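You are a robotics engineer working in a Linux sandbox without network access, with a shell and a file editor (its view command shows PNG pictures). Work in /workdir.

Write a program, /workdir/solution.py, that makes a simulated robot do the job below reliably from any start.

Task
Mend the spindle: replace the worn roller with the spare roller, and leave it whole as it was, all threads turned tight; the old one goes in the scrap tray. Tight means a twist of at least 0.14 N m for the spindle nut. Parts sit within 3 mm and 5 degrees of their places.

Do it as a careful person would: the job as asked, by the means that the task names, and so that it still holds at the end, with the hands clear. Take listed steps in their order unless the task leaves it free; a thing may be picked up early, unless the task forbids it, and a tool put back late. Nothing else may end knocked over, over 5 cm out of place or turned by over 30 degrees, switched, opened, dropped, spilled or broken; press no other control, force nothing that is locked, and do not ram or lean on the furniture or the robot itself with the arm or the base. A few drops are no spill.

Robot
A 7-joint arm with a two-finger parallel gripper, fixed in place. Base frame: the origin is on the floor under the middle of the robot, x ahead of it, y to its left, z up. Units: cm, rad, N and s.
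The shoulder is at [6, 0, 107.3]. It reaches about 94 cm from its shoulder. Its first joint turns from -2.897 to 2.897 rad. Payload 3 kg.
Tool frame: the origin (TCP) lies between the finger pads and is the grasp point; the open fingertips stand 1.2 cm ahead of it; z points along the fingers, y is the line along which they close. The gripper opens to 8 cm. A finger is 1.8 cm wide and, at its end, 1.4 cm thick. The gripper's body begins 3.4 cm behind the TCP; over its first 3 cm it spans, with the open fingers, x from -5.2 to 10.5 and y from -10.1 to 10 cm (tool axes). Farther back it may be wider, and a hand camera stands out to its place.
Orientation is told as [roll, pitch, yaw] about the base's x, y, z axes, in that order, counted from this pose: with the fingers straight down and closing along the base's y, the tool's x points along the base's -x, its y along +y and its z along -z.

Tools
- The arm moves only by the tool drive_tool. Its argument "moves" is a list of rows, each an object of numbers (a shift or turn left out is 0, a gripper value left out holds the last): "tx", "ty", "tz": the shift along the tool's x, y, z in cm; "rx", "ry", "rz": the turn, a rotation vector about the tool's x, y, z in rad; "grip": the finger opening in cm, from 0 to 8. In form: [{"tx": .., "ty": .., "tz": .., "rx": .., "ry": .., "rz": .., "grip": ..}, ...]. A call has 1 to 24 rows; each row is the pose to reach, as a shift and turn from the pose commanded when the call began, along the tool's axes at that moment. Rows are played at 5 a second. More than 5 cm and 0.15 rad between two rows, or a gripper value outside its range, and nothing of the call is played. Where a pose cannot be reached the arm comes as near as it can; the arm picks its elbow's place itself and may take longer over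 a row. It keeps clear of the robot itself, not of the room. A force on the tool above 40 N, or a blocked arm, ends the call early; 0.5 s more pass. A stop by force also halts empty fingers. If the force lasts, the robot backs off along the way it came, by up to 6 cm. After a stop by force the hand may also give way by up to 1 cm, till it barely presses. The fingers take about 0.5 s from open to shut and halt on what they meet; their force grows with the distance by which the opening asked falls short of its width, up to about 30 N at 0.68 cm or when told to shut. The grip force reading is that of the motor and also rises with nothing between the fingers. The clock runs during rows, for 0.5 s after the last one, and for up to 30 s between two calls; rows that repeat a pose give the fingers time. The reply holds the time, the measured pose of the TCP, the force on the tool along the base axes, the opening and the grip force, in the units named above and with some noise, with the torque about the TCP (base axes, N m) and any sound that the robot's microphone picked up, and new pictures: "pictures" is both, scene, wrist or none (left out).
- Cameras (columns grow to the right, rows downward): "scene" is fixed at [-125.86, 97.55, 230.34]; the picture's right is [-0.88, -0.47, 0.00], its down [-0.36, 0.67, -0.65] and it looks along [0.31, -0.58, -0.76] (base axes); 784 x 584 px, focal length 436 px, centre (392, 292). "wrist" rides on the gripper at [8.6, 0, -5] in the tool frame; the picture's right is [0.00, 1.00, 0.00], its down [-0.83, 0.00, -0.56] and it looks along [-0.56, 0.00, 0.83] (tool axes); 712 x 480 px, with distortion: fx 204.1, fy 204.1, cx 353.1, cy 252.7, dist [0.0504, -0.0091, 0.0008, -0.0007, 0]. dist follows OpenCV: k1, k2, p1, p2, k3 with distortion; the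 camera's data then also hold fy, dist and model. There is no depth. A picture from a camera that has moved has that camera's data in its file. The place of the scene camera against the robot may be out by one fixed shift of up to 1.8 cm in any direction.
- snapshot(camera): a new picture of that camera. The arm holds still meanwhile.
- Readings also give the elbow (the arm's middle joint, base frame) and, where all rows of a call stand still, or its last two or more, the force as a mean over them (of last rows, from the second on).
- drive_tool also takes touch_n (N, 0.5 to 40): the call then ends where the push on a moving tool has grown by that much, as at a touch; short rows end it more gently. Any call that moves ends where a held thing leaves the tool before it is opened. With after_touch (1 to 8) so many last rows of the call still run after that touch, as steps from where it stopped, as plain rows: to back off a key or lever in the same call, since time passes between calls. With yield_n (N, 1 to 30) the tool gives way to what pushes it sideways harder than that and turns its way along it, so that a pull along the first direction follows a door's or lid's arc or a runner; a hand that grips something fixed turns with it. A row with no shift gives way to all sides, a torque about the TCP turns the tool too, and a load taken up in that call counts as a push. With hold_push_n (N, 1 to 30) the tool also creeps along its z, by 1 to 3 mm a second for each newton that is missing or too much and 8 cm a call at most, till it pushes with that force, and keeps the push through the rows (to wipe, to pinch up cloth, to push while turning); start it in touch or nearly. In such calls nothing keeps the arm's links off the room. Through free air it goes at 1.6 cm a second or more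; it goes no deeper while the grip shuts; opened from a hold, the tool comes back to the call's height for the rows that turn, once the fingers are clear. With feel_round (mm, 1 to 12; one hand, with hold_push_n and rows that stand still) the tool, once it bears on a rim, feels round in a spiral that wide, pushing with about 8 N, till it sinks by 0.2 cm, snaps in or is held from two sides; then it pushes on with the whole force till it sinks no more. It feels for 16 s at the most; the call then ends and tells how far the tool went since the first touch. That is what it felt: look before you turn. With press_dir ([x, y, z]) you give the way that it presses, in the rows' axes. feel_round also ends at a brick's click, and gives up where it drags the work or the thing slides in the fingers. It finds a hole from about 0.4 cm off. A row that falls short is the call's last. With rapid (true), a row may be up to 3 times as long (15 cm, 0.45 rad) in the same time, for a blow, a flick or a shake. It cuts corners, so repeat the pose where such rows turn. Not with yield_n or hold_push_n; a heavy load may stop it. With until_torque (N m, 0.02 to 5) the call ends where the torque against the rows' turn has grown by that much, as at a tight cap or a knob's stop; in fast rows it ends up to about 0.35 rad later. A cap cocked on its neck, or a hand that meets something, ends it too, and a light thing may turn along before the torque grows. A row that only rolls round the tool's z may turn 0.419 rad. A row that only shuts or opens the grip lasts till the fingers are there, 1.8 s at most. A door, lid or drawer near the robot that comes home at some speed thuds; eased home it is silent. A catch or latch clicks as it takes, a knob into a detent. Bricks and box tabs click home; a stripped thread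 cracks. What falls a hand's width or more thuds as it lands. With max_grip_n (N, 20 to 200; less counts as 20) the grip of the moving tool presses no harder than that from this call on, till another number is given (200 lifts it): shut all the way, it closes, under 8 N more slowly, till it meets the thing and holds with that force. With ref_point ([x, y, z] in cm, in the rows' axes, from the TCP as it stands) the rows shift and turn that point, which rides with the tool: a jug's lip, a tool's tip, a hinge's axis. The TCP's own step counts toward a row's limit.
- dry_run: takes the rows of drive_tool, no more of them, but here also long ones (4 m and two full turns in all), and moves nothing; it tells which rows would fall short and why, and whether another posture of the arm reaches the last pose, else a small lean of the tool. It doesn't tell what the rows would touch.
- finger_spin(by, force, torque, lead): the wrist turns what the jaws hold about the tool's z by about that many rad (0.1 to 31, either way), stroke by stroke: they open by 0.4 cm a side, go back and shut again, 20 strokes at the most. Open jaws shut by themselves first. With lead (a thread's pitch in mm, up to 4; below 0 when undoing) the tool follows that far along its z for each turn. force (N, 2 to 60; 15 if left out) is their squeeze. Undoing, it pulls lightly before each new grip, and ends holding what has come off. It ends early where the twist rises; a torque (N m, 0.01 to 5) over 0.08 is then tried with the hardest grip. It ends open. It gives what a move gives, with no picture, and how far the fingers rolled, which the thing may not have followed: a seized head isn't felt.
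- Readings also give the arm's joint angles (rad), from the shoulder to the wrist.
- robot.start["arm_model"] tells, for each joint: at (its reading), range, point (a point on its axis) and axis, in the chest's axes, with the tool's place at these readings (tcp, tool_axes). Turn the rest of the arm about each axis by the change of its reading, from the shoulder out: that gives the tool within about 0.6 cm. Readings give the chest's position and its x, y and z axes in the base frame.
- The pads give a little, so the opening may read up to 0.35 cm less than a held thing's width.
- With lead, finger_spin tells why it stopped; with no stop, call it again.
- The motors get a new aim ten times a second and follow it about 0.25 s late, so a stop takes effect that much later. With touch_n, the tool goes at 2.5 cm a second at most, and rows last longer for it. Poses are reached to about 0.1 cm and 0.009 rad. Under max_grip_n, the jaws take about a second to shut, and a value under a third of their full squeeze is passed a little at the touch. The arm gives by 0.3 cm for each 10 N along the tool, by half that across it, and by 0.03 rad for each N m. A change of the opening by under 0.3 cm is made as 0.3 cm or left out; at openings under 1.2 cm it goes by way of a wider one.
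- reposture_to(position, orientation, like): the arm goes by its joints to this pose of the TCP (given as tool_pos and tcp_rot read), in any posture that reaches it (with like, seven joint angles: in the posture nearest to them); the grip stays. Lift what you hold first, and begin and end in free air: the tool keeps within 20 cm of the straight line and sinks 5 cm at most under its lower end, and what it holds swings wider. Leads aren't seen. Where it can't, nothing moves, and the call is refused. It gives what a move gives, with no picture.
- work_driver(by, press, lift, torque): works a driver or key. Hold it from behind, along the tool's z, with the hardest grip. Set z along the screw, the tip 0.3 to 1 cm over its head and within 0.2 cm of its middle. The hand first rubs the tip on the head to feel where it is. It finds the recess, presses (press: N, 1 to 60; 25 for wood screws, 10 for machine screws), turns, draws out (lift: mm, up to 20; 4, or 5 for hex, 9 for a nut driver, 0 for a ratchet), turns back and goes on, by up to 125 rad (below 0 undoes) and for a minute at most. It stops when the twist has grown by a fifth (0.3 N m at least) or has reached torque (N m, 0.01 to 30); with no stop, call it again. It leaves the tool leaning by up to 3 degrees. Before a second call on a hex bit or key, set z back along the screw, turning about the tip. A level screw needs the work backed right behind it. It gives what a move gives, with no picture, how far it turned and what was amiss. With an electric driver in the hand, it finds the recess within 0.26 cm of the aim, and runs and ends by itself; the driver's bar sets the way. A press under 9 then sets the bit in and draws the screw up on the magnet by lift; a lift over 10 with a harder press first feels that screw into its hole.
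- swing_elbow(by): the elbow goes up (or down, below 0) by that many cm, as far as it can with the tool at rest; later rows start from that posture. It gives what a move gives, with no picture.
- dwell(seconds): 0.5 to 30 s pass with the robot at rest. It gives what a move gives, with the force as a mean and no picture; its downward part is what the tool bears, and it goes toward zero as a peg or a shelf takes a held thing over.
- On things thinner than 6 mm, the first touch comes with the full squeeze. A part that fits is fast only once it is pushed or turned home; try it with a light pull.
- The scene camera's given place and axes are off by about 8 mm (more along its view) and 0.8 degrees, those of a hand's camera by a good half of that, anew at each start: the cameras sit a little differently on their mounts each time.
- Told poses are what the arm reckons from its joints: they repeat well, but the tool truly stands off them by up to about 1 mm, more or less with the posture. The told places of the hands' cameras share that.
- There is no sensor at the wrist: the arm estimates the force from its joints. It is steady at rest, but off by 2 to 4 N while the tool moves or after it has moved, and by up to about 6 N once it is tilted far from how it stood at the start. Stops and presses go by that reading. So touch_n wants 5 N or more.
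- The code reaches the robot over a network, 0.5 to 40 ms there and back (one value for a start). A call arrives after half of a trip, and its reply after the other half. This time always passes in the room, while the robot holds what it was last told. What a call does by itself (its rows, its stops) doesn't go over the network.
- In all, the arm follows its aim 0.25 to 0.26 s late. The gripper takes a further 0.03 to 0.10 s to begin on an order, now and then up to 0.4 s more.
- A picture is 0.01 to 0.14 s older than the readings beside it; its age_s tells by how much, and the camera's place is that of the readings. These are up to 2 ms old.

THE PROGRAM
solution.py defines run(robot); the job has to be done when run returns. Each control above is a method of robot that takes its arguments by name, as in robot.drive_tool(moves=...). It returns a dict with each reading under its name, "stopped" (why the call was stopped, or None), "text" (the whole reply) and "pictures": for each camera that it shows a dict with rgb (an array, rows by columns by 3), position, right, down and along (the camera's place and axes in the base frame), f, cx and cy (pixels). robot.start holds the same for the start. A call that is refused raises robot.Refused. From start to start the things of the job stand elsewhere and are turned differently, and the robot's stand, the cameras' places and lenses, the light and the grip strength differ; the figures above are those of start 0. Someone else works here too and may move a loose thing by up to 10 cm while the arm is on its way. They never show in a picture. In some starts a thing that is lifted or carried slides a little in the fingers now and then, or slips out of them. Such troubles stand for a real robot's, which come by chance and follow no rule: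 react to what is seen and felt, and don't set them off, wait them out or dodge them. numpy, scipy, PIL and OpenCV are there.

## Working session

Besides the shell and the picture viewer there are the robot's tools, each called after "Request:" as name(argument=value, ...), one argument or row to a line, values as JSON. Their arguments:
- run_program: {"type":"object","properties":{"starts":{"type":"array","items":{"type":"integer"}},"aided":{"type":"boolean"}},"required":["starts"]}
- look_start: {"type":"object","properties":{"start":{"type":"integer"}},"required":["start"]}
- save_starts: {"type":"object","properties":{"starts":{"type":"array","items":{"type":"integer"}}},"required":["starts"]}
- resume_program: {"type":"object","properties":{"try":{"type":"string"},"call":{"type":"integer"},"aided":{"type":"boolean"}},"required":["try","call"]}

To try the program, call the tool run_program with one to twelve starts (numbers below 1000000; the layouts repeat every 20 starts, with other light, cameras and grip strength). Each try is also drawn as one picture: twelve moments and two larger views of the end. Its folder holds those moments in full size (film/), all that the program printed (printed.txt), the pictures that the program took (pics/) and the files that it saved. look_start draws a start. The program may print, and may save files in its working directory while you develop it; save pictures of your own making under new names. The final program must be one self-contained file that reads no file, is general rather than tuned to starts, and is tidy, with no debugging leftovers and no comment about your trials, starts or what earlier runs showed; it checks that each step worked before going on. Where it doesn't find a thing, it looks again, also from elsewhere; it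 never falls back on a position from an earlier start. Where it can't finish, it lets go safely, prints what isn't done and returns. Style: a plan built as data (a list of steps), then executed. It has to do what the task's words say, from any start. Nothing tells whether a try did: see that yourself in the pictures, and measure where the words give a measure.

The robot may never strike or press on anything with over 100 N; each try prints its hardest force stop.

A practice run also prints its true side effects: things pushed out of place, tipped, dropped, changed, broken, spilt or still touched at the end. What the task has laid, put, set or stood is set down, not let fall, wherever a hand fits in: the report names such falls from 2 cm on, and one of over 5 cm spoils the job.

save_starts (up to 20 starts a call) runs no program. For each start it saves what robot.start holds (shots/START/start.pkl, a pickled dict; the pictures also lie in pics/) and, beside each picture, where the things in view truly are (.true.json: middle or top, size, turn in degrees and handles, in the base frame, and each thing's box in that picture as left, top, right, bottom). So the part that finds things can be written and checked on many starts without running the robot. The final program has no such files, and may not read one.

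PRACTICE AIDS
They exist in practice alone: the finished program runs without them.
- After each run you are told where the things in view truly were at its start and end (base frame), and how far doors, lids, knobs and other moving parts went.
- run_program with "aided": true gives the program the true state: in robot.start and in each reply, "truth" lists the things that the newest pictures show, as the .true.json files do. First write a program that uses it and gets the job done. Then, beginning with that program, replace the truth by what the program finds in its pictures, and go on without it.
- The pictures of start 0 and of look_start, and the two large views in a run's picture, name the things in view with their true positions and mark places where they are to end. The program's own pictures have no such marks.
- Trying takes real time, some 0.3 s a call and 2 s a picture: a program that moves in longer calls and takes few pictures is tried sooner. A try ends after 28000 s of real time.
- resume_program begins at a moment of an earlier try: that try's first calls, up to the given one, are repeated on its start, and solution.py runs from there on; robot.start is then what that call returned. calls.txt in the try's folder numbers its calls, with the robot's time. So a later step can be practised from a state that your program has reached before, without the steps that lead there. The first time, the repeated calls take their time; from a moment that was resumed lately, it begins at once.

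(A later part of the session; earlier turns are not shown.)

Request:
run_program(
  starts=[4312,4313,4314,4315,4316,4317,4318,4319,4320,4322,4324,4327],
)

```text
start 4312: the program ran to its end; ended at 919 s after 368 calls; force stops 0; side effects: none; picture: runs/047_start4312/film.png
truly, at the start (base frame, cm): rubber roller middle [70.2, 0.0, 79.3], turned -90.0 degrees; spare roller middle [60.7, -14.9, 75.7], turned -131.0 degrees; nylon spacer middle [70.2, 0.0, 86.2], turned -90.0 degrees; rubber roller middle [70.2, 0.0, 88.5], turned -90.0 degrees; steel collar middle [70.2, 0.0, 90.7], turned -90.0 degrees; bronze bush middle [70.2, 0.0, 91.8], turned -90.0 degrees; spindle nut middle [70.2, 0.0, 93.1], turned -90.0 degrees; worn roller middle [70.2, 0.0, 83.9], turned -90.0 degrees; scrap tray top [75.8, -10.0, 74.4], turned 33.0 degrees
truly, at the end (base frame, cm): rubber roller middle [70.2, 0.0, 79.3], turned -90.0 degrees; spare roller middle [70.2, 0.0, 83.9], turned -134.0 degrees; rubber roller middle [70.2, 0.0, 88.5], turned -90.0 degrees; steel collar middle [70.2, 0.0, 90.7], turned -94.0 degrees; spindle nut middle [70.2, 0.0, 93.1], turned -68.0 degrees; worn roller middle [75.8, -10.2, 76.1], turned 79.0 degrees; scrap tray top [75.8, -10.0, 74.4], turned 33.0 degrees; scrap tray middle [75.8, -10.0, 75.5], turned 33.0 degrees; leaflet middle [104.0, -19.3, 87.3], turned -81.0 degrees
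truly, parts that move: brown mailer left inner wall turns from 90 (shut) to 0 (open) degrees: 0 at the start, 0 to 0 on the way, 0 at the end; brown mailer left wall top turns from 90 (shut) to 0 (open) degrees: 0 at the start, 0 to 0 on the way, 0 at the end; brown mailer left outer wall turns from 90 (shut) to 0 (open) degrees: -0 at the start, -0 to -0 on the way, -0 at the end; brown mailer left front ear turns from 90 (shut) to 0 (open) degrees: -0 at the start, -0 to -0 on the way, -0 at the end; brown mailer left back ear turns from 90 (shut) to 0 (open) degrees: 0 at the start, 0 to 0 on the way, 0 at the end
The spindle is mended.

start 4313: the program ran to its end; ended at 1141 s after 323 calls; force stops 0; side effects: sp bush on the floor; picture: runs/047_start4313/film.png
truly, at the start (base frame, cm): rubber roller middle [60.2, 50.0, 79.3], turned -90.0 degrees; nylon spacer middle [60.2, 50.0, 81.6], turned -90.0 degrees; spare roller middle [50.4, 36.0, 75.7], turned 131.0 degrees; nylon spacer middle [60.2, 50.0, 86.2], turned -90.0 degrees; rubber roller middle [60.2, 50.0, 88.5], turned -90.0 degrees; steel collar middle [60.2, 50.0, 90.7], turned -90.0 degrees; bronze bush middle [60.2, 50.0, 91.8], turned -90.0 degrees; spindle nut middle [60.2, 50.0, 93.1], turned -90.0 degrees; worn roller middle [60.2, 50.0, 83.9], turned -90.0 degrees; scrap tray top [60.2, 65.0, 74.4], turned -90.0 degrees; jotter middle [49.7, 15.5, 74.8], turned -87.0 degrees; brown mailer left inner wall middle [56.7, 5.7, 74.1], turned to 0.0 degrees (shut 90.0, open 0.0); brown mailer left wall top middle [56.7, 2.2, 74.1], turned to 0.0 degrees (shut 90.0, open 0.0); diary middle [61.5, 15.5, 74.8], turned -92.0 degrees; brown mailer left outer wall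 middle [56.7, -1.4, 74.1], turned to -0.0 degrees (shut 90.0, open 0.0); brown mailer left front ear middle [47.6, -2.4, 74.1], turned to -0.0 degrees (shut 90.0, open 0.0)
truly, at the end (base frame, cm): rubber roller middle [60.2, 50.0, 79.3], turned -90.0 degrees; spare roller middle [50.4, 36.0, 75.7], turned 131.0 degrees; rubber roller middle [60.2, 50.0, 88.5], turned -90.0 degrees; spindle nut middle [48.2, 48.5, 74.7], turned -110.0 degrees; worn roller middle [60.2, 50.0, 83.9], turned -90.0 degrees; scrap tray top [60.2, 65.0, 74.4], turned -90.0 degrees; diary middle [61.5, 15.5, 74.8], turned -92.0 degrees; leaflet middle [82.6, 44.4, 87.3], turned -81.0 degrees; jotter middle [49.7, 15.5, 74.8], turned -87.0 degrees; planner middle [73.3, 15.5, 74.8], turned -86.0 degrees; brown mailer left inner wall middle [56.7, 5.7, 74.1], turned to 0.0 degrees (shut 90.0, open 0.0); brown mailer left wall top middle [56.7, 2.2, 74.1], turned to 0.0 degrees (shut 90.0, open 0.0)
truly, parts that move: brown mailer left inner wall turns from 90 (shut) to 0 (open) degrees: 0 at the start, 0 to 0 on the way, 0 at the end; brown mailer left wall top turns from 90 (shut) to 0 (open) degrees: 0 at the start, 0 to 0 on the way, 0 at the end; brown mailer left outer wall turns from 90 (shut) to 0 (open) degrees: -0 at the start, -0 to -0 on the way, -0 at the end; brown mailer left front ear turns from 90 (shut) to 0 (open) degrees: -0 at the start, -0 to -0 on the way, -0 at the end; brown mailer front wall turns from 90 (shut) to 0 (open) degrees: 0 at the start, 0 to 0 on the way, 0 at the end; brown mailer left back ear turns from 90 (shut) to 0 (open) degrees: 0 at the start, 0 to 0 on the way, 0 at the end; brown mailer back wall turns from 90 (shut) to 0 (open) degrees: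 -0 at the start, -0 to -0 on the way, -0 at the end; brown mailer left lid wing turns from 90 (shut) to 0 (open) degrees: 0 at the start, 0 to 0 on the way, 0 at the end
Stopped: the bush was not found. Not done: take off the bush; take off the collar; take off the upper roller; take off the spacer; put the worn roller in the tray; fit the spare roller; put back the spacer; put back the upper roller; put back the collar; put back the bush; screw the nut tight; check the tray; take the hand away

start 4314: the program ran to its end; ended at 913 s after 348 calls; force stops 0; side effects: none; picture: runs/047_start4314/film.png
truly, at the start (base frame, cm): rubber roller middle [53.2, 46.1, 79.3], turned -45.0 degrees; spare roller middle [37.4, 41.0, 75.7], turned -55.0 degrees; rubber roller middle [53.2, 46.1, 88.5], turned -45.0 degrees; steel collar middle [53.2, 46.1, 90.7], turned -45.0 degrees; bronze bush middle [53.2, 46.1, 91.8], turned -45.0 degrees; spindle nut middle [53.2, 46.1, 93.1], turned -45.0 degrees; worn roller middle [53.2, 46.1, 83.9], turned -45.0 degrees; scrap tray top [42.6, 56.7, 74.4], turned -45.0 degrees
truly, at the end (base frame, cm): rubber roller middle [53.2, 46.1, 79.3], turned -45.0 degrees; spare roller middle [53.1, 46.1, 83.9], turned -62.0 degrees; rubber roller middle [53.1, 46.1, 88.5], turned -46.0 degrees; steel collar middle [53.1, 46.1, 90.7], turned -46.0 degrees; bronze bush middle [53.2, 46.1, 91.8], turned -39.0 degrees; spindle nut middle [53.2, 46.1, 93.1], turned -45.0 degrees; worn roller middle [42.4, 56.9, 76.1], turned -20.0 degrees; scrap tray top [42.6, 56.8, 74.4], turned -45.0 degrees; scrap tray middle [42.6, 56.8, 75.5], turned -45.0 degrees; leaflet middle [71.5, 57.9, 87.3], turned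 -47.0 degrees
truly, parts that move: brown mailer left inner wall turns from 90 (shut) to 0 (open) degrees: 0 at the start, 0 to 0 on the way, 0 at the end; brown mailer left wall top turns from 90 (shut) to 0 (open) degrees: 0 at the start, 0 to 0 on the way, 0 at the end; brown mailer left outer wall turns from 90 (shut) to 0 (open) degrees: -0 at the start, -0 to -0 on the way, -0 at the end; brown mailer left front ear turns from 90 (shut) to 0 (open) degrees: -0 at the start, -0 to -0 on the way, -0 at the end; brown mailer left back ear turns from 90 (shut) to 0 (open) degrees: 0 at the start, 0 to 0 on the way, 0 at the end
The spindle is mended.

start 4315: the program ran to its end; ended at 916 s after 355 calls; force stops 0; side effects: none; picture: runs/047_start4315/film.png
truly, at the start (base frame, cm): rubber roller middle [75.2, -5.0, 79.3], turned -90.0 degrees; spare roller middle [76.6, -27.7, 75.7], turned -154.0 degrees; rubber roller middle [75.2, -5.0, 88.5], turned -90.0 degrees; steel collar middle [75.2, -5.0, 90.7], turned -90.0 degrees; bronze bush middle [75.2, -5.0, 91.8], turned -90.0 degrees; spindle nut middle [75.2, -5.0, 93.1], turned -90.0 degrees; worn roller middle [75.2, -5.0, 83.9], turned -90.0 degrees; scrap tray top [75.2, 10.0, 74.4], turned -90.0 degrees
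truly, at the end (base frame, cm): rubber roller middle [75.2, -5.0, 79.3], turned -89.0 degrees; spare roller middle [75.2, -4.9, 83.9], turned -155.0 degrees; rubber roller middle [75.2, -5.0, 88.5], turned -90.0 degrees; steel collar middle [75.2, -5.0, 90.7], turned -90.0 degrees; bronze bush middle [75.2, -4.9, 91.8], turned -87.0 degrees; spindle nut middle [75.2, -5.0, 93.1], turned -90.0 degrees; worn roller middle [75.0, 10.2, 76.1], turned -66.0 degrees; scrap tray top [75.2, 10.0, 74.4], turned -90.0 degrees; scrap tray middle [75.2, 10.0, 75.5], turned -90.0 degrees
truly, parts that move: brown mailer left inner wall turns from 90 (shut) to 0 (open) degrees: 0 at the start, 0 to 0 on the way, 0 at the end; brown mailer left wall top turns from 90 (shut) to 0 (open) degrees: 0 at the start, 0 to 0 on the way, 0 at the end; brown mailer left outer wall turns from 90 (shut) to 0 (open) degrees: -0 at the start, -0 to -0 on the way, -0 at the end; brown mailer left front ear turns from 90 (shut) to 0 (open) degrees: -0 at the start, -0 to -0 on the way, -0 at the end; brown mailer left back ear turns from 90 (shut) to 0 (open) degrees: 0 at the start, 0 to 0 on the way, 0 at the end
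The spindle is mended.

start 4316: the program ran to its end; ended at 1002 s after 369 calls; force stops 0; side effects: none; picture: runs/047_start4316/film.png
truly, at the start (base frame, cm): rubber roller middle [53.2, 60.2, 79.3], turned -45.0 degrees; nylon spacer middle [53.2, 60.2, 81.6], turned -45.0 degrees; spare roller middle [55.9, 42.3, 75.7], turned -66.0 degrees; nylon spacer middle [53.2, 60.2, 86.2], turned -45.0 degrees; rubber roller middle [53.2, 60.2, 88.5], turned -45.0 degrees; steel collar middle [53.2, 60.2, 90.7], turned -45.0 degrees; bronze bush middle [53.2, 60.2, 91.8], turned -45.0 degrees; spindle nut middle [53.2, 60.2, 93.1], turned -45.0 degrees; worn roller middle [53.2, 60.2, 83.9], turned -45.0 degrees; scrap tray top [42.6, 70.9, 74.4], turned -45.0 degrees
truly, at the end (base frame, cm): rubber roller middle [53.2, 60.2, 79.3], turned -45.0 degrees; nylon spacer middle [53.2, 60.3, 81.6], turned -45.0 degrees; spare roller middle [53.2, 60.3, 83.9], turned -54.0 degrees; nylon spacer middle [53.2, 60.3, 86.2], turned -32.0 degrees; rubber roller middle [53.2, 60.3, 88.5], turned -45.0 degrees; steel collar middle [53.1, 60.2, 90.7], turned -45.0 degrees; bronze bush middle [53.1, 60.3, 91.8], turned -42.0 degrees; spindle nut middle [53.2, 60.2, 93.1], turned -72.0 degrees; worn roller middle [42.3, 70.8, 76.1], turned -33.0 degrees; scrap tray top [42.6, 70.9, 74.4], turned -45.0 degrees; scrap tray middle [42.6, 70.9, 75.5], turned -45.0 degrees
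truly, parts that move: brown mailer left inner wall turns from 90 (shut) to 0 (open) degrees: 0 at the start, 0 to 0 on the way, 0 at the end; brown mailer left wall top turns from 90 (shut) to 0 (open) degrees: 0 at the start, 0 to 0 on the way, 0 at the end; brown mailer left outer wall turns from 90 (shut) to 0 (open) degrees: -0 at the start, -0 to -0 on the way, -0 at the end; brown mailer left back ear turns from 90 (shut) to 0 (open) degrees: 0 at the start, 0 to 0 on the way, 0 at the end
The spindle is mended.

start 4317: the program ran to its end; ended at 935 s after 336 calls; force stops 0; side effects: none; picture: runs/047_start4317/film.png
truly, at the start (base frame, cm): rubber roller middle [28.4, 70.9, 79.3], turned -45.0 degrees; nylon spacer middle [28.4, 70.9, 81.6], turned -45.0 degrees; spare roller middle [25.5, 53.8, 75.7], turned -122.0 degrees; nylon spacer middle [28.4, 70.9, 86.2], turned -45.0 degrees; rubber roller middle [28.4, 70.9, 88.5], turned -45.0 degrees; spindle nut middle [28.4, 70.9, 93.1], turned -45.0 degrees; worn roller middle [28.4, 70.9, 83.9], turned -45.0 degrees; scrap tray top [17.8, 81.5, 74.4], turned -45.0 degrees; jotter middle [45.4, 39.0, 74.8], turned -42.0 degrees; brown mailer left front ear middle [56.6, 24.9, 74.1], turned to -0.0 degrees (shut 90.0, open 0.0)
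truly, at the end (base frame, cm): rubber roller middle [28.4, 70.9, 79.3], turned -45.0 degrees; spare roller middle [28.4, 70.9, 83.9], turned -121.0 degrees; rubber roller middle [28.4, 70.9, 88.5], turned -44.0 degrees; steel collar middle [28.5, 70.9, 90.7], turned -45.0 degrees; bronze bush middle [28.4, 70.8, 91.8], turned -46.0 degrees; spindle nut middle [28.4, 70.9, 93.1], turned 149.0 degrees; worn roller middle [17.6, 81.4, 76.1], turned -24.0 degrees; scrap tray top [17.8, 81.5, 74.4], turned -45.0 degrees; scrap tray middle [17.8, 81.5, 75.5], turned -45.0 degrees
truly, parts that move: brown mailer left front ear turns from 90 (shut) to 0 (open) degrees: -0 at the start, -0 to -0 on the way, -0 at the end; brown mailer left inner wall turns from 90 (shut) to 0 (open) degrees: 0 at the start, 0 to 0 on the way, 0 at the end; brown mailer front wall turns from 90 (shut) to 0 (open) degrees: 0 at the start, 0 to 0 on the way, 0 at the end; brown mailer left wall top turns from 90 (shut) to 0 (open) degrees: 0 at the start, 0 to 0 on the way, 0 at the end; brown mailer left outer wall turns from 90 (shut) to 0 (open) degrees: -0 at the start, -0 to -0 on the way, -0 at the end; brown mailer left back ear turns from 90 (shut) to 0 (open) degrees: 0 at the start, 0 to 0 on the way, 0 at the end; brown mailer left lid wing turns from 90 (shut) to 0 (open) degrees: 0 at the start, 0 to 0 on the way, 0 at the end
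The spindle is mended.

start 4318: the program ran to its end; ended at 897 s after 350 calls; force stops 0; side effects: none; picture: runs/047_start4318/film.png
truly, at the start (base frame, cm): rubber roller middle [25.0, 65.2, 79.3], turned 0.0 degrees; spare roller middle [34.7, 66.4, 75.7], turned 11.0 degrees; nylon spacer middle [25.0, 65.2, 86.2], turned 0.0 degrees; rubber roller middle [25.0, 65.2, 88.5], turned 0.0 degrees; steel collar middle [25.0, 65.2, 90.7], turned 0.0 degrees; bronze bush middle [25.0, 65.2, 91.8], turned 0.0 degrees; spindle nut middle [25.0, 65.2, 93.1], turned 0.0 degrees; worn roller middle [25.0, 65.2, 83.9], turned 0.0 degrees; scrap tray top [29.3, 53.3, 74.4], turned 79.0 degrees
truly, at the end (base frame, cm): rubber roller middle [25.0, 65.2, 79.3], turned 0.0 degrees; spare roller middle [25.0, 65.2, 83.9], turned -148.0 degrees; rubber roller middle [25.0, 65.2, 88.5], turned 0.0 degrees; steel collar middle [25.0, 65.2, 90.7], turned 0.0 degrees; bronze bush middle [25.0, 65.2, 91.8], turned -18.0 degrees; spindle nut middle [25.0, 65.2, 93.1], turned -3.0 degrees; worn roller middle [29.0, 53.2, 76.1], turned 4.0 degrees; scrap tray top [29.3, 53.3, 74.4], turned 79.0 degrees; scrap tray middle [29.3, 53.3, 75.5], turned 79.0 degrees
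truly, parts that move: brown mailer left inner wall turns from 90 (shut) to 0 (open) degrees: 0 at the start, 0 to 0 on the way, 0 at the end; brown mailer left outer wall turns from 90 (shut) to 0 (open) degrees: -0 at the start, -0 to -0 on the way, -0 at the end
The spindle is mended.

start 4319: the program ran to its end; ended at 998 s after 387 calls; force stops 0; side effects: none; picture: runs/047_start4319/film.png
truly, at the start (base frame, cm): rubber roller middle [49.6, 49.6, 79.3], turned -45.0 degrees; spare roller middle [61.1, 35.7, 75.7], turned -34.0 degrees; nylon spacer middle [49.6, 49.6, 86.2], turned -45.0 degrees; rubber roller middle [49.6, 49.6, 88.5], turned -45.0 degrees; steel collar middle [49.6, 49.6, 90.7], turned -45.0 degrees; bronze bush middle [49.6, 49.6, 91.8], turned -45.0 degrees; spindle nut middle [49.6, 49.6, 93.1], turned -45.0 degrees; worn roller middle [49.6, 49.6, 83.9], turned -45.0 degrees; scrap tray top [39.0, 60.2, 74.4], turned -45.0 degrees
truly, at the end (base frame, cm): rubber roller middle [49.6, 49.6, 79.3], turned -45.0 degrees; spare roller middle [49.6, 49.7, 83.9], turned -19.0 degrees; rubber roller middle [49.6, 49.7, 88.5], turned -45.0 degrees; steel collar middle [49.7, 49.6, 90.7], turned -46.0 degrees; bronze bush middle [49.7, 49.7, 91.8], turned -42.0 degrees; spindle nut middle [49.6, 49.6, 93.1], turned -46.0 degrees; worn roller middle [38.5, 60.0, 76.1], turned -20.0 degrees; scrap tray top [39.0, 60.3, 74.4], turned -45.0 degrees; scrap tray middle [39.0, 60.3, 75.5], turned -45.0 degrees
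truly, parts that move: brown mailer left inner wall turns from 90 (shut) to 0 (open) degrees: 0 at the start, 0 to 0 on the way, 0 at the end; brown mailer left wall top turns from 90 (shut) to 0 (open) degrees: 0 at the start, 0 to 0 on the way, 0 at the end; brown mailer left front ear turns from 90 (shut) to 0 (open) degrees: -0 at the start, -0 to -0 on the way, -0 at the end; brown mailer left outer wall turns from 90 (shut) to 0 (open) degrees: -0 at the start, -0 to -0 on the way, -0 at the end; brown mailer left back ear turns from 90 (shut) to 0 (open) degrees: 0 at the start, 0 to 0 on the way, 0 at the end; brown mailer left lid wing turns from 90 (shut) to 0 (open) degrees: 0 at the start, 0 to 0 on the way, 0 at the end
The spindle is mended.

start 4320: the program ran to its end; ended at 1080 s after 385 calls; force stops 0; side effects: none; picture: runs/047_start4320/film.png
truly, at the start (base frame, cm): rubber roller middle [42.6, 35.5, 79.3], turned -45.0 degrees; nylon spacer middle [42.6, 35.5, 81.6], turned -45.0 degrees; spare roller middle [51.5, 26.6, 75.7], turned -125.0 degrees; nylon spacer middle [42.6, 35.5, 86.2], turned -45.0 degrees; rubber roller middle [42.6, 35.5, 88.5], turned -45.0 degrees; steel collar middle [42.6, 35.5, 90.7], turned -45.0 degrees; bronze bush middle [42.6, 35.5, 91.8], turned -45.0 degrees; spindle nut middle [42.6, 35.5, 93.1], turned -45.0 degrees; worn roller middle [42.6, 35.5, 83.9], turned -45.0 degrees; scrap tray top [32.0, 46.1, 74.4], turned -45.0 degrees; jotter middle [59.5, 3.7, 74.8], turned -42.0 degrees; brown mailer left inner wall middle [71.4, 1.7, 74.1], turned to 0.0 degrees (shut 90.0, open 0.0); brown mailer left front ear middle [70.7, -10.4, 74.1], turned to -0.0 degrees (shut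 90.0, open 0.0); diary middle [67.9, 12.0, 74.8], turned -47.0 degrees; brown mailer left wall top middle [73.9, -0.8, 74.1], turned to 0.0 degrees (shut 90.0, open 0.0)
truly, at the end (base frame, cm): rubber roller middle [42.6, 35.5, 79.3], turned -45.0 degrees; spare roller middle [42.6, 35.5, 83.9], turned -135.0 degrees; rubber roller middle [42.6, 35.5, 88.5], turned -45.0 degrees; steel collar middle [42.6, 35.5, 90.7], turned -46.0 degrees; bronze bush middle [42.6, 35.5, 91.8], turned -40.0 degrees; spindle nut middle [42.6, 35.5, 93.1], turned 96.0 degrees; worn roller middle [31.6, 46.0, 76.1], turned -18.0 degrees; scrap tray top [32.0, 46.1, 74.4], turned -45.0 degrees; scrap tray middle [32.0, 46.1, 75.5], turned -45.0 degrees
truly, parts that move: brown mailer left inner wall turns from 90 (shut) to 0 (open) degrees: 0 at the start, 0 to 0 on the way, 0 at the end; brown mailer left front ear turns from 90 (shut) to 0 (open) degrees: -0 at the start, -0 to -0 on the way, -0 at the end; brown mailer left wall top turns from 90 (shut) to 0 (open) degrees: 0 at the start, 0 to 0 on the way, 0 at the end; brown mailer left outer wall turns from 90 (shut) to 0 (open) degrees: -0 at the start, -0 to -0 on the way, -0 at the end; brown mailer left back ear turns from 90 (shut) to 0 (open) degrees: 0 at the start, 0 to 0 on the way, 0 at the end
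The spindle is mended.

start 4322: the program ran to its end; ended at 995 s after 355 calls; force stops 0; side effects: none; picture: runs/047_start4322/film.png
truly, at the start (base frame, cm): rubber roller middle [0.0, 70.2, 79.3], turned 0.0 degrees; spare roller middle [10.5, 75.7, 75.7], turned 52.0 degrees; rubber roller middle [0.0, 70.2, 88.5], turned 0.0 degrees; worn roller middle [0.0, 70.2, 83.9], turned 0.0 degrees; scrap tray top [-0.9, 59.4, 74.4], turned -162.0 degrees
truly, at the end (base frame, cm): rubber roller middle [0.0, 70.2, 79.3], turned 0.0 degrees; spare roller middle [0.0, 70.2, 83.9], turned -81.0 degrees; rubber roller middle [0.0, 70.2, 88.5], turned 0.0 degrees; steel collar middle [0.0, 70.2, 90.7], turned 0.0 degrees; bronze bush middle [0.0, 70.2, 91.8], turned 1.0 degrees; spindle nut middle [0.0, 70.2, 93.1], turned -19.0 degrees; worn roller middle [-1.5, 59.3, 76.1], turned -10.0 degrees; scrap tray top [-0.9, 59.4, 74.4], turned -162.0 degrees; scrap tray middle [-0.9, 59.4, 75.5], turned -162.0 degrees
truly, parts that move: brown mailer left inner wall turns from 90 (shut) to 0 (open) degrees: 0 at the start, 0 to 0 on the way, 0 at the end; brown mailer left back ear turns from 90 (shut) to 0 (open) degrees: 0 at the start, 0 to 0 on the way, 0 at the end
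The spindle is mended.

start 4324: the program ran to its end; ended at 915 s after 351 calls; force stops 0; side effects: none; picture: runs/047_start4324/film.png
truly, at the start (base frame, cm): rubber roller middle [63.8, 42.6, 79.3], turned -45.0 degrees; spare roller middle [68.0, 49.4, 75.7], turned 29.0 degrees; rubber roller middle [63.8, 42.6, 88.5], turned -45.0 degrees; steel collar middle [63.8, 42.6, 90.7], turned -45.0 degrees; bronze bush middle [63.8, 42.6, 91.8], turned -45.0 degrees; spindle nut middle [63.8, 42.6, 93.1], turned -45.0 degrees; worn roller middle [63.8, 42.6, 83.9], turned -45.0 degrees; scrap tray top [53.2, 53.2, 74.4], turned -45.0 degrees
truly, at the end (base frame, cm): rubber roller middle [63.8, 42.6, 79.3], turned -45.0 degrees; spare roller middle [63.8, 42.6, 83.9], turned 44.0 degrees; rubber roller middle [63.8, 42.6, 88.5], turned -45.0 degrees; steel collar middle [63.7, 42.6, 90.7], turned -45.0 degrees; bronze bush middle [63.8, 42.6, 91.8], turned -45.0 degrees; spindle nut middle [63.8, 42.6, 93.1], turned -49.0 degrees; worn roller middle [53.0, 53.1, 76.1], turned -21.0 degrees; scrap tray top [53.2, 53.2, 74.4], turned -45.0 degrees; scrap tray middle [53.2, 53.2, 75.5], turned -45.0 degrees
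truly, parts that move: brown mailer left inner wall turns from 90 (shut) to 0 (open) degrees: 0 at the start, 0 to 0 on the way, 0 at the end; brown mailer left wall top turns from 90 (shut) to 0 (open) degrees: 0 at the start, 0 to 0 on the way, 0 at the end; brown mailer left outer wall turns from 90 (shut) to 0 (open) degrees: -0 at the start, -0 to -0 on the way, -0 at the end; brown mailer left front ear turns from 90 (shut) to 0 (open) degrees: -0 at the start, -0 to -0 on the way, -0 at the end; brown mailer left back ear turns from 90 (shut) to 0 (open) degrees: 0 at the start, 0 to 0 on the way, 0 at the end
The spindle is mended.

start 4327: the program ran to its end; ended at 1683 s after 600 calls; force stops 0; side effects: none; picture: runs/047_start4327/film.png
truly, at the start (base frame, cm): rubber roller middle [53.2, -60.2, 79.3], turned -135.0 degrees; nylon spacer middle [53.2, -60.2, 81.6], turned -135.0 degrees; spare roller middle [45.8, -55.4, 75.7], turned -160.0 degrees; nylon spacer middle [53.2, -60.2, 86.2], turned -135.0 degrees; rubber roller middle [53.2, -60.2, 88.5], turned -135.0 degrees; steel collar middle [53.2, -60.2, 90.7], turned -135.0 degrees; bronze bush middle [53.2, -60.2, 91.8], turned -135.0 degrees; spindle nut middle [53.2, -60.2, 93.1], turned -135.0 degrees; worn roller middle [53.2, -60.2, 83.9], turned -135.0 degrees; scrap tray top [63.8, -49.6, 74.4], turned -135.0 degrees
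truly, at the end (base frame, cm): rubber roller middle [53.2, -60.2, 79.3], turned -135.0 degrees; spare roller middle [53.2, -60.2, 83.9], turned -163.0 degrees; nylon spacer middle [47.1, -83.5, 74.6], turned -142.0 degrees; rubber roller middle [53.2, -41.3, 75.7], turned -127.0 degrees; steel collar middle [45.3, -46.6, 74.5], turned -158.0 degrees; bronze bush middle [36.7, -58.8, 74.6], turned -135.0 degrees; spindle nut middle [42.7, -64.8, 74.7], turned 34.0 degrees; worn roller middle [63.5, -49.6, 76.1], turned -118.0 degrees; scrap tray top [63.7, -49.7, 74.4], turned -135.0 degrees; scrap tray middle [63.7, -49.7, 75.5], turned -135.0 degrees; jotter middle [21.4, -77.2, 74.8], turned -132.0 degrees; diary middle [29.7, -85.6, 74.8], turned -137.0 degrees
truly, parts that move: brown mailer left inner wall turns from 90 (shut) to 0 (open) degrees: 0 at the start, 0 to 0 on the way, 0 at the end; brown mailer left outer wall turns from 90 (shut) to 0 (open) degrees: -0 at the start, -0 to -0 on the way, -0 at the end; brown mailer left front ear turns from 90 (shut) to 0 (open) degrees: -0 at the start, -0 to -0 on the way, -0 at the end; brown mailer left back ear turns from 90 (shut) to 0 (open) degrees: 0 at the start, 0 to 0 on the way, 0 at the end; brown mailer left wall top turns from 90 (shut) to 0 (open) degrees: 0 at the start, 0 to 0 on the way, 0 at the end; brown mailer left lid wing turns from 90 (shut) to 0 (open) degrees: 0 at the start, 0 to 0 on the way, 0 at the end
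Stopped: there is no room for the hand at the spacer. Not done: put back the spacer; put back the upper roller; put back the collar; put back the bush; screw the nut tight; check the tray; take the hand away
```

```bash
cd /workdir; ls runs/047_start4313 runs/047_start4327; cat runs/047_start4313/printed.txt | tail -30; echo; cat runs/047_start4327/printed.txt | tail -30; wc solution.py
```

```text
runs/047_start4313:
calls.txt
film
film.png
pics
printed.txt
solution.py

runs/047_start4327:
calls.txt
film
film.png
pics
printed.txt
solution.py
Stopped: the bush was not found. Not done: take off the bush; take off the collar; take off the upper roller; take off the spacer; put the worn roller in the tray; fit the spare roller; put back the spacer; put back the upper roller; put back the collar; put back the bush; screw the nut tight; check the tray; take the hand away

Stopped: there is no room for the hand at the spacer. Not done: put back the spacer; put back the upper roller; put back the collar; put back the bush; screw the nut tight; check the tray; take the hand away
 1673  9935 82647 solution.py
```

View /workdir/runs/047_start4313/film.png

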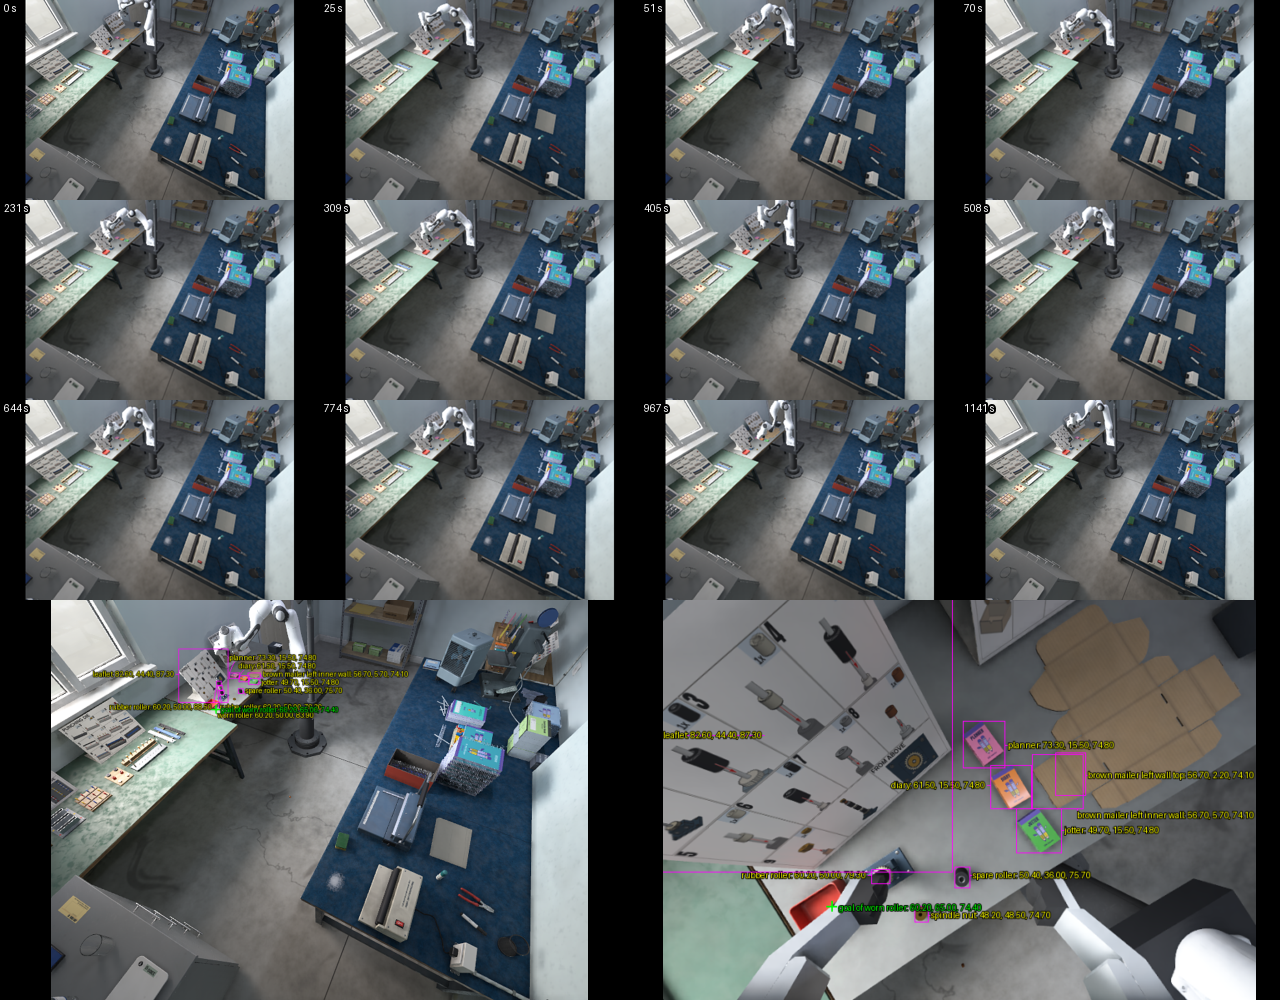

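View /workdir/runs/047_start4327/film.png

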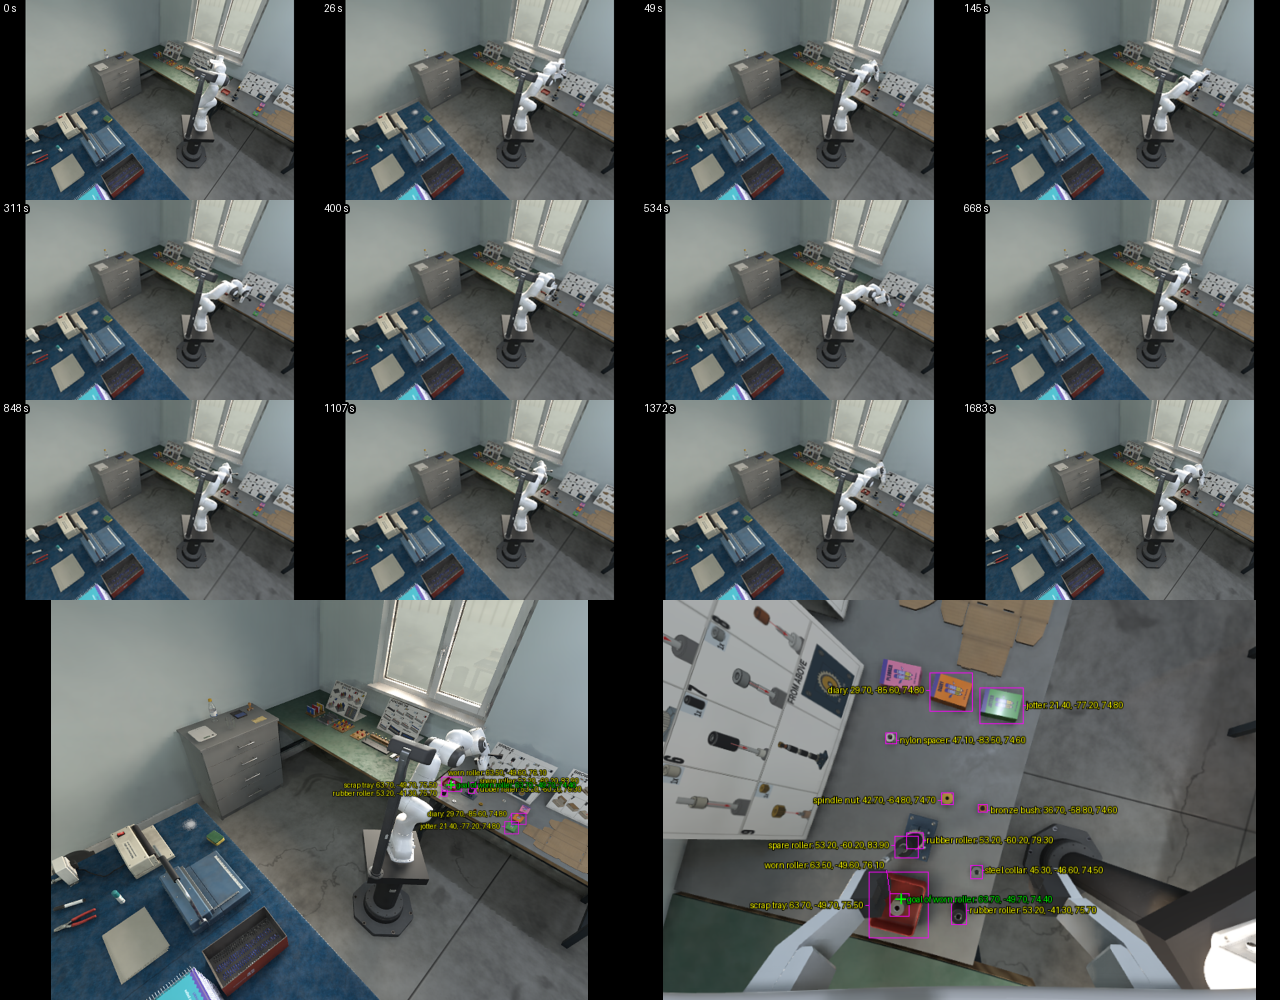

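```bash
cd /workdir; cat runs/047_start4313/calls.txt | cut -c1-200 | tail -50; ls runs/047_start4313/pics | grep png
```

```text
274 887.7 s reposture_to
275 887.7 s snapshot
276 893.4 s drive_tool
277 893.4 s snapshot
278 907.2 s drive_tool
279 908.8 s reposture_to
280 910.0 s drive_tool
281 910.0 s snapshot
282 924.0 s drive_tool
283 924.0 s snapshot
284 937.7 s drive_tool
285 937.8 s snapshot
286 951.9 s drive_tool
287 951.9 s snapshot
288 966.6 s drive_tool
289 966.7 s snapshot
290 982.3 s drive_tool
291 982.3 s snapshot
292 1000.8 s drive_tool
293 1000.9 s snapshot
294 1002.2 s drive_tool
295 1002.3 s snapshot
296 1004.5 s drive_tool
297 1004.5 s snapshot
298 1018.5 s drive_tool
299 1021.6 s reposture_to
300 1021.6 s snapshot
301 1024.0 s reposture_to
302 1024.1 s snapshot
303 1025.7 s reposture_to
304 1025.8 s snapshot
305 1027.5 s reposture_to
306 1027.5 s snapshot
307 1032.4 s drive_tool
308 1032.4 s snapshot
309 1048.1 s drive_tool
310 1049.5 s reposture_to
311 1050.4 s drive_tool
312 1050.5 s snapshot
313 1064.7 s drive_tool
314 1064.8 s snapshot
315 1079.8 s drive_tool
316 1079.8 s snapshot
317 1096.2 s drive_tool
318 1096.2 s snapshot
319 1111.7 s drive_tool
320 1111.7 s snapshot
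321 1127.1 s drive_tool
322 1127.1 s snapshot
323 1141.2 s drive_tool
000_scene.png
000_wrist.png
003_wrist.png
005_wrist.png
008_wrist.png
011_wrist.png
013_wrist.png
015_wrist.png
018_wrist.png
022_wrist.png
024_wrist.png
028_wrist.png
030_wrist.png
033_wrist.png
035_wrist.png
038_wrist.png
040_wrist.png
042_wrist.png
045_wrist.png
053_wrist.png
101_wrist.png
107_wrist.png
112_wrist.png
120_wrist.png
125_wrist.png
127_wrist.png
129_wrist.png
134_wrist.png
137_wrist.png
151_wrist.png
153_wrist.png
155_wrist.png
158_wrist.png
160_wrist.png
162_wrist.png
165_wrist.png
167_wrist.png
170_wrist.png
172_wrist.png
174_wrist.png
179_wrist.png
181_wrist.png
186_wrist.png
188_wrist.png
190_wrist.png
193_wrist.png
195_wrist.png
198_wrist.png
200_wrist.png
202_wrist.png
204_wrist.png
206_wrist.png
208_wrist.png
210_wrist.png
215_wrist.png
217_wrist.png
220_wrist.png
222_wrist.png
225_wrist.png
227_wrist.png
230_wrist.png
232_wrist.png
234_wrist.png
237_wrist.png
239_wrist.png
241_wrist.png
243_wrist.png
245_wrist.png
250_wrist.png
252_wrist.png
254_wrist.png
257_wrist.png
259_wrist.png
261_wrist.png
264_wrist.png
266_wrist.png
268_wrist.png
271_wrist.png
273_wrist.png
275_wrist.png
277_wrist.png
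279_wrist.png
284_wrist.png
286_wrist.png
288_wrist.png
291_wrist.png
293_wrist.png
295_wrist.png
298_wrist.png
300_wrist.png
302_wrist.png
305_wrist.png
307_wrist.png
309_wrist.png
311_wrist.png
313_wrist.png
318_wrist.png
320_wrist.png
322_wrist.png
324_wrist.png
327_wrist.png
329_wrist.png
331_wrist.png
333_wrist.png
335_wrist.png
339_wrist.png
341_wrist.png
343_wrist.png
345_wrist.png
347_wrist.png
351_wrist.png
353_wrist.png
356_wrist.png
358_wrist.png
360_wrist.png
362_wrist.png
```

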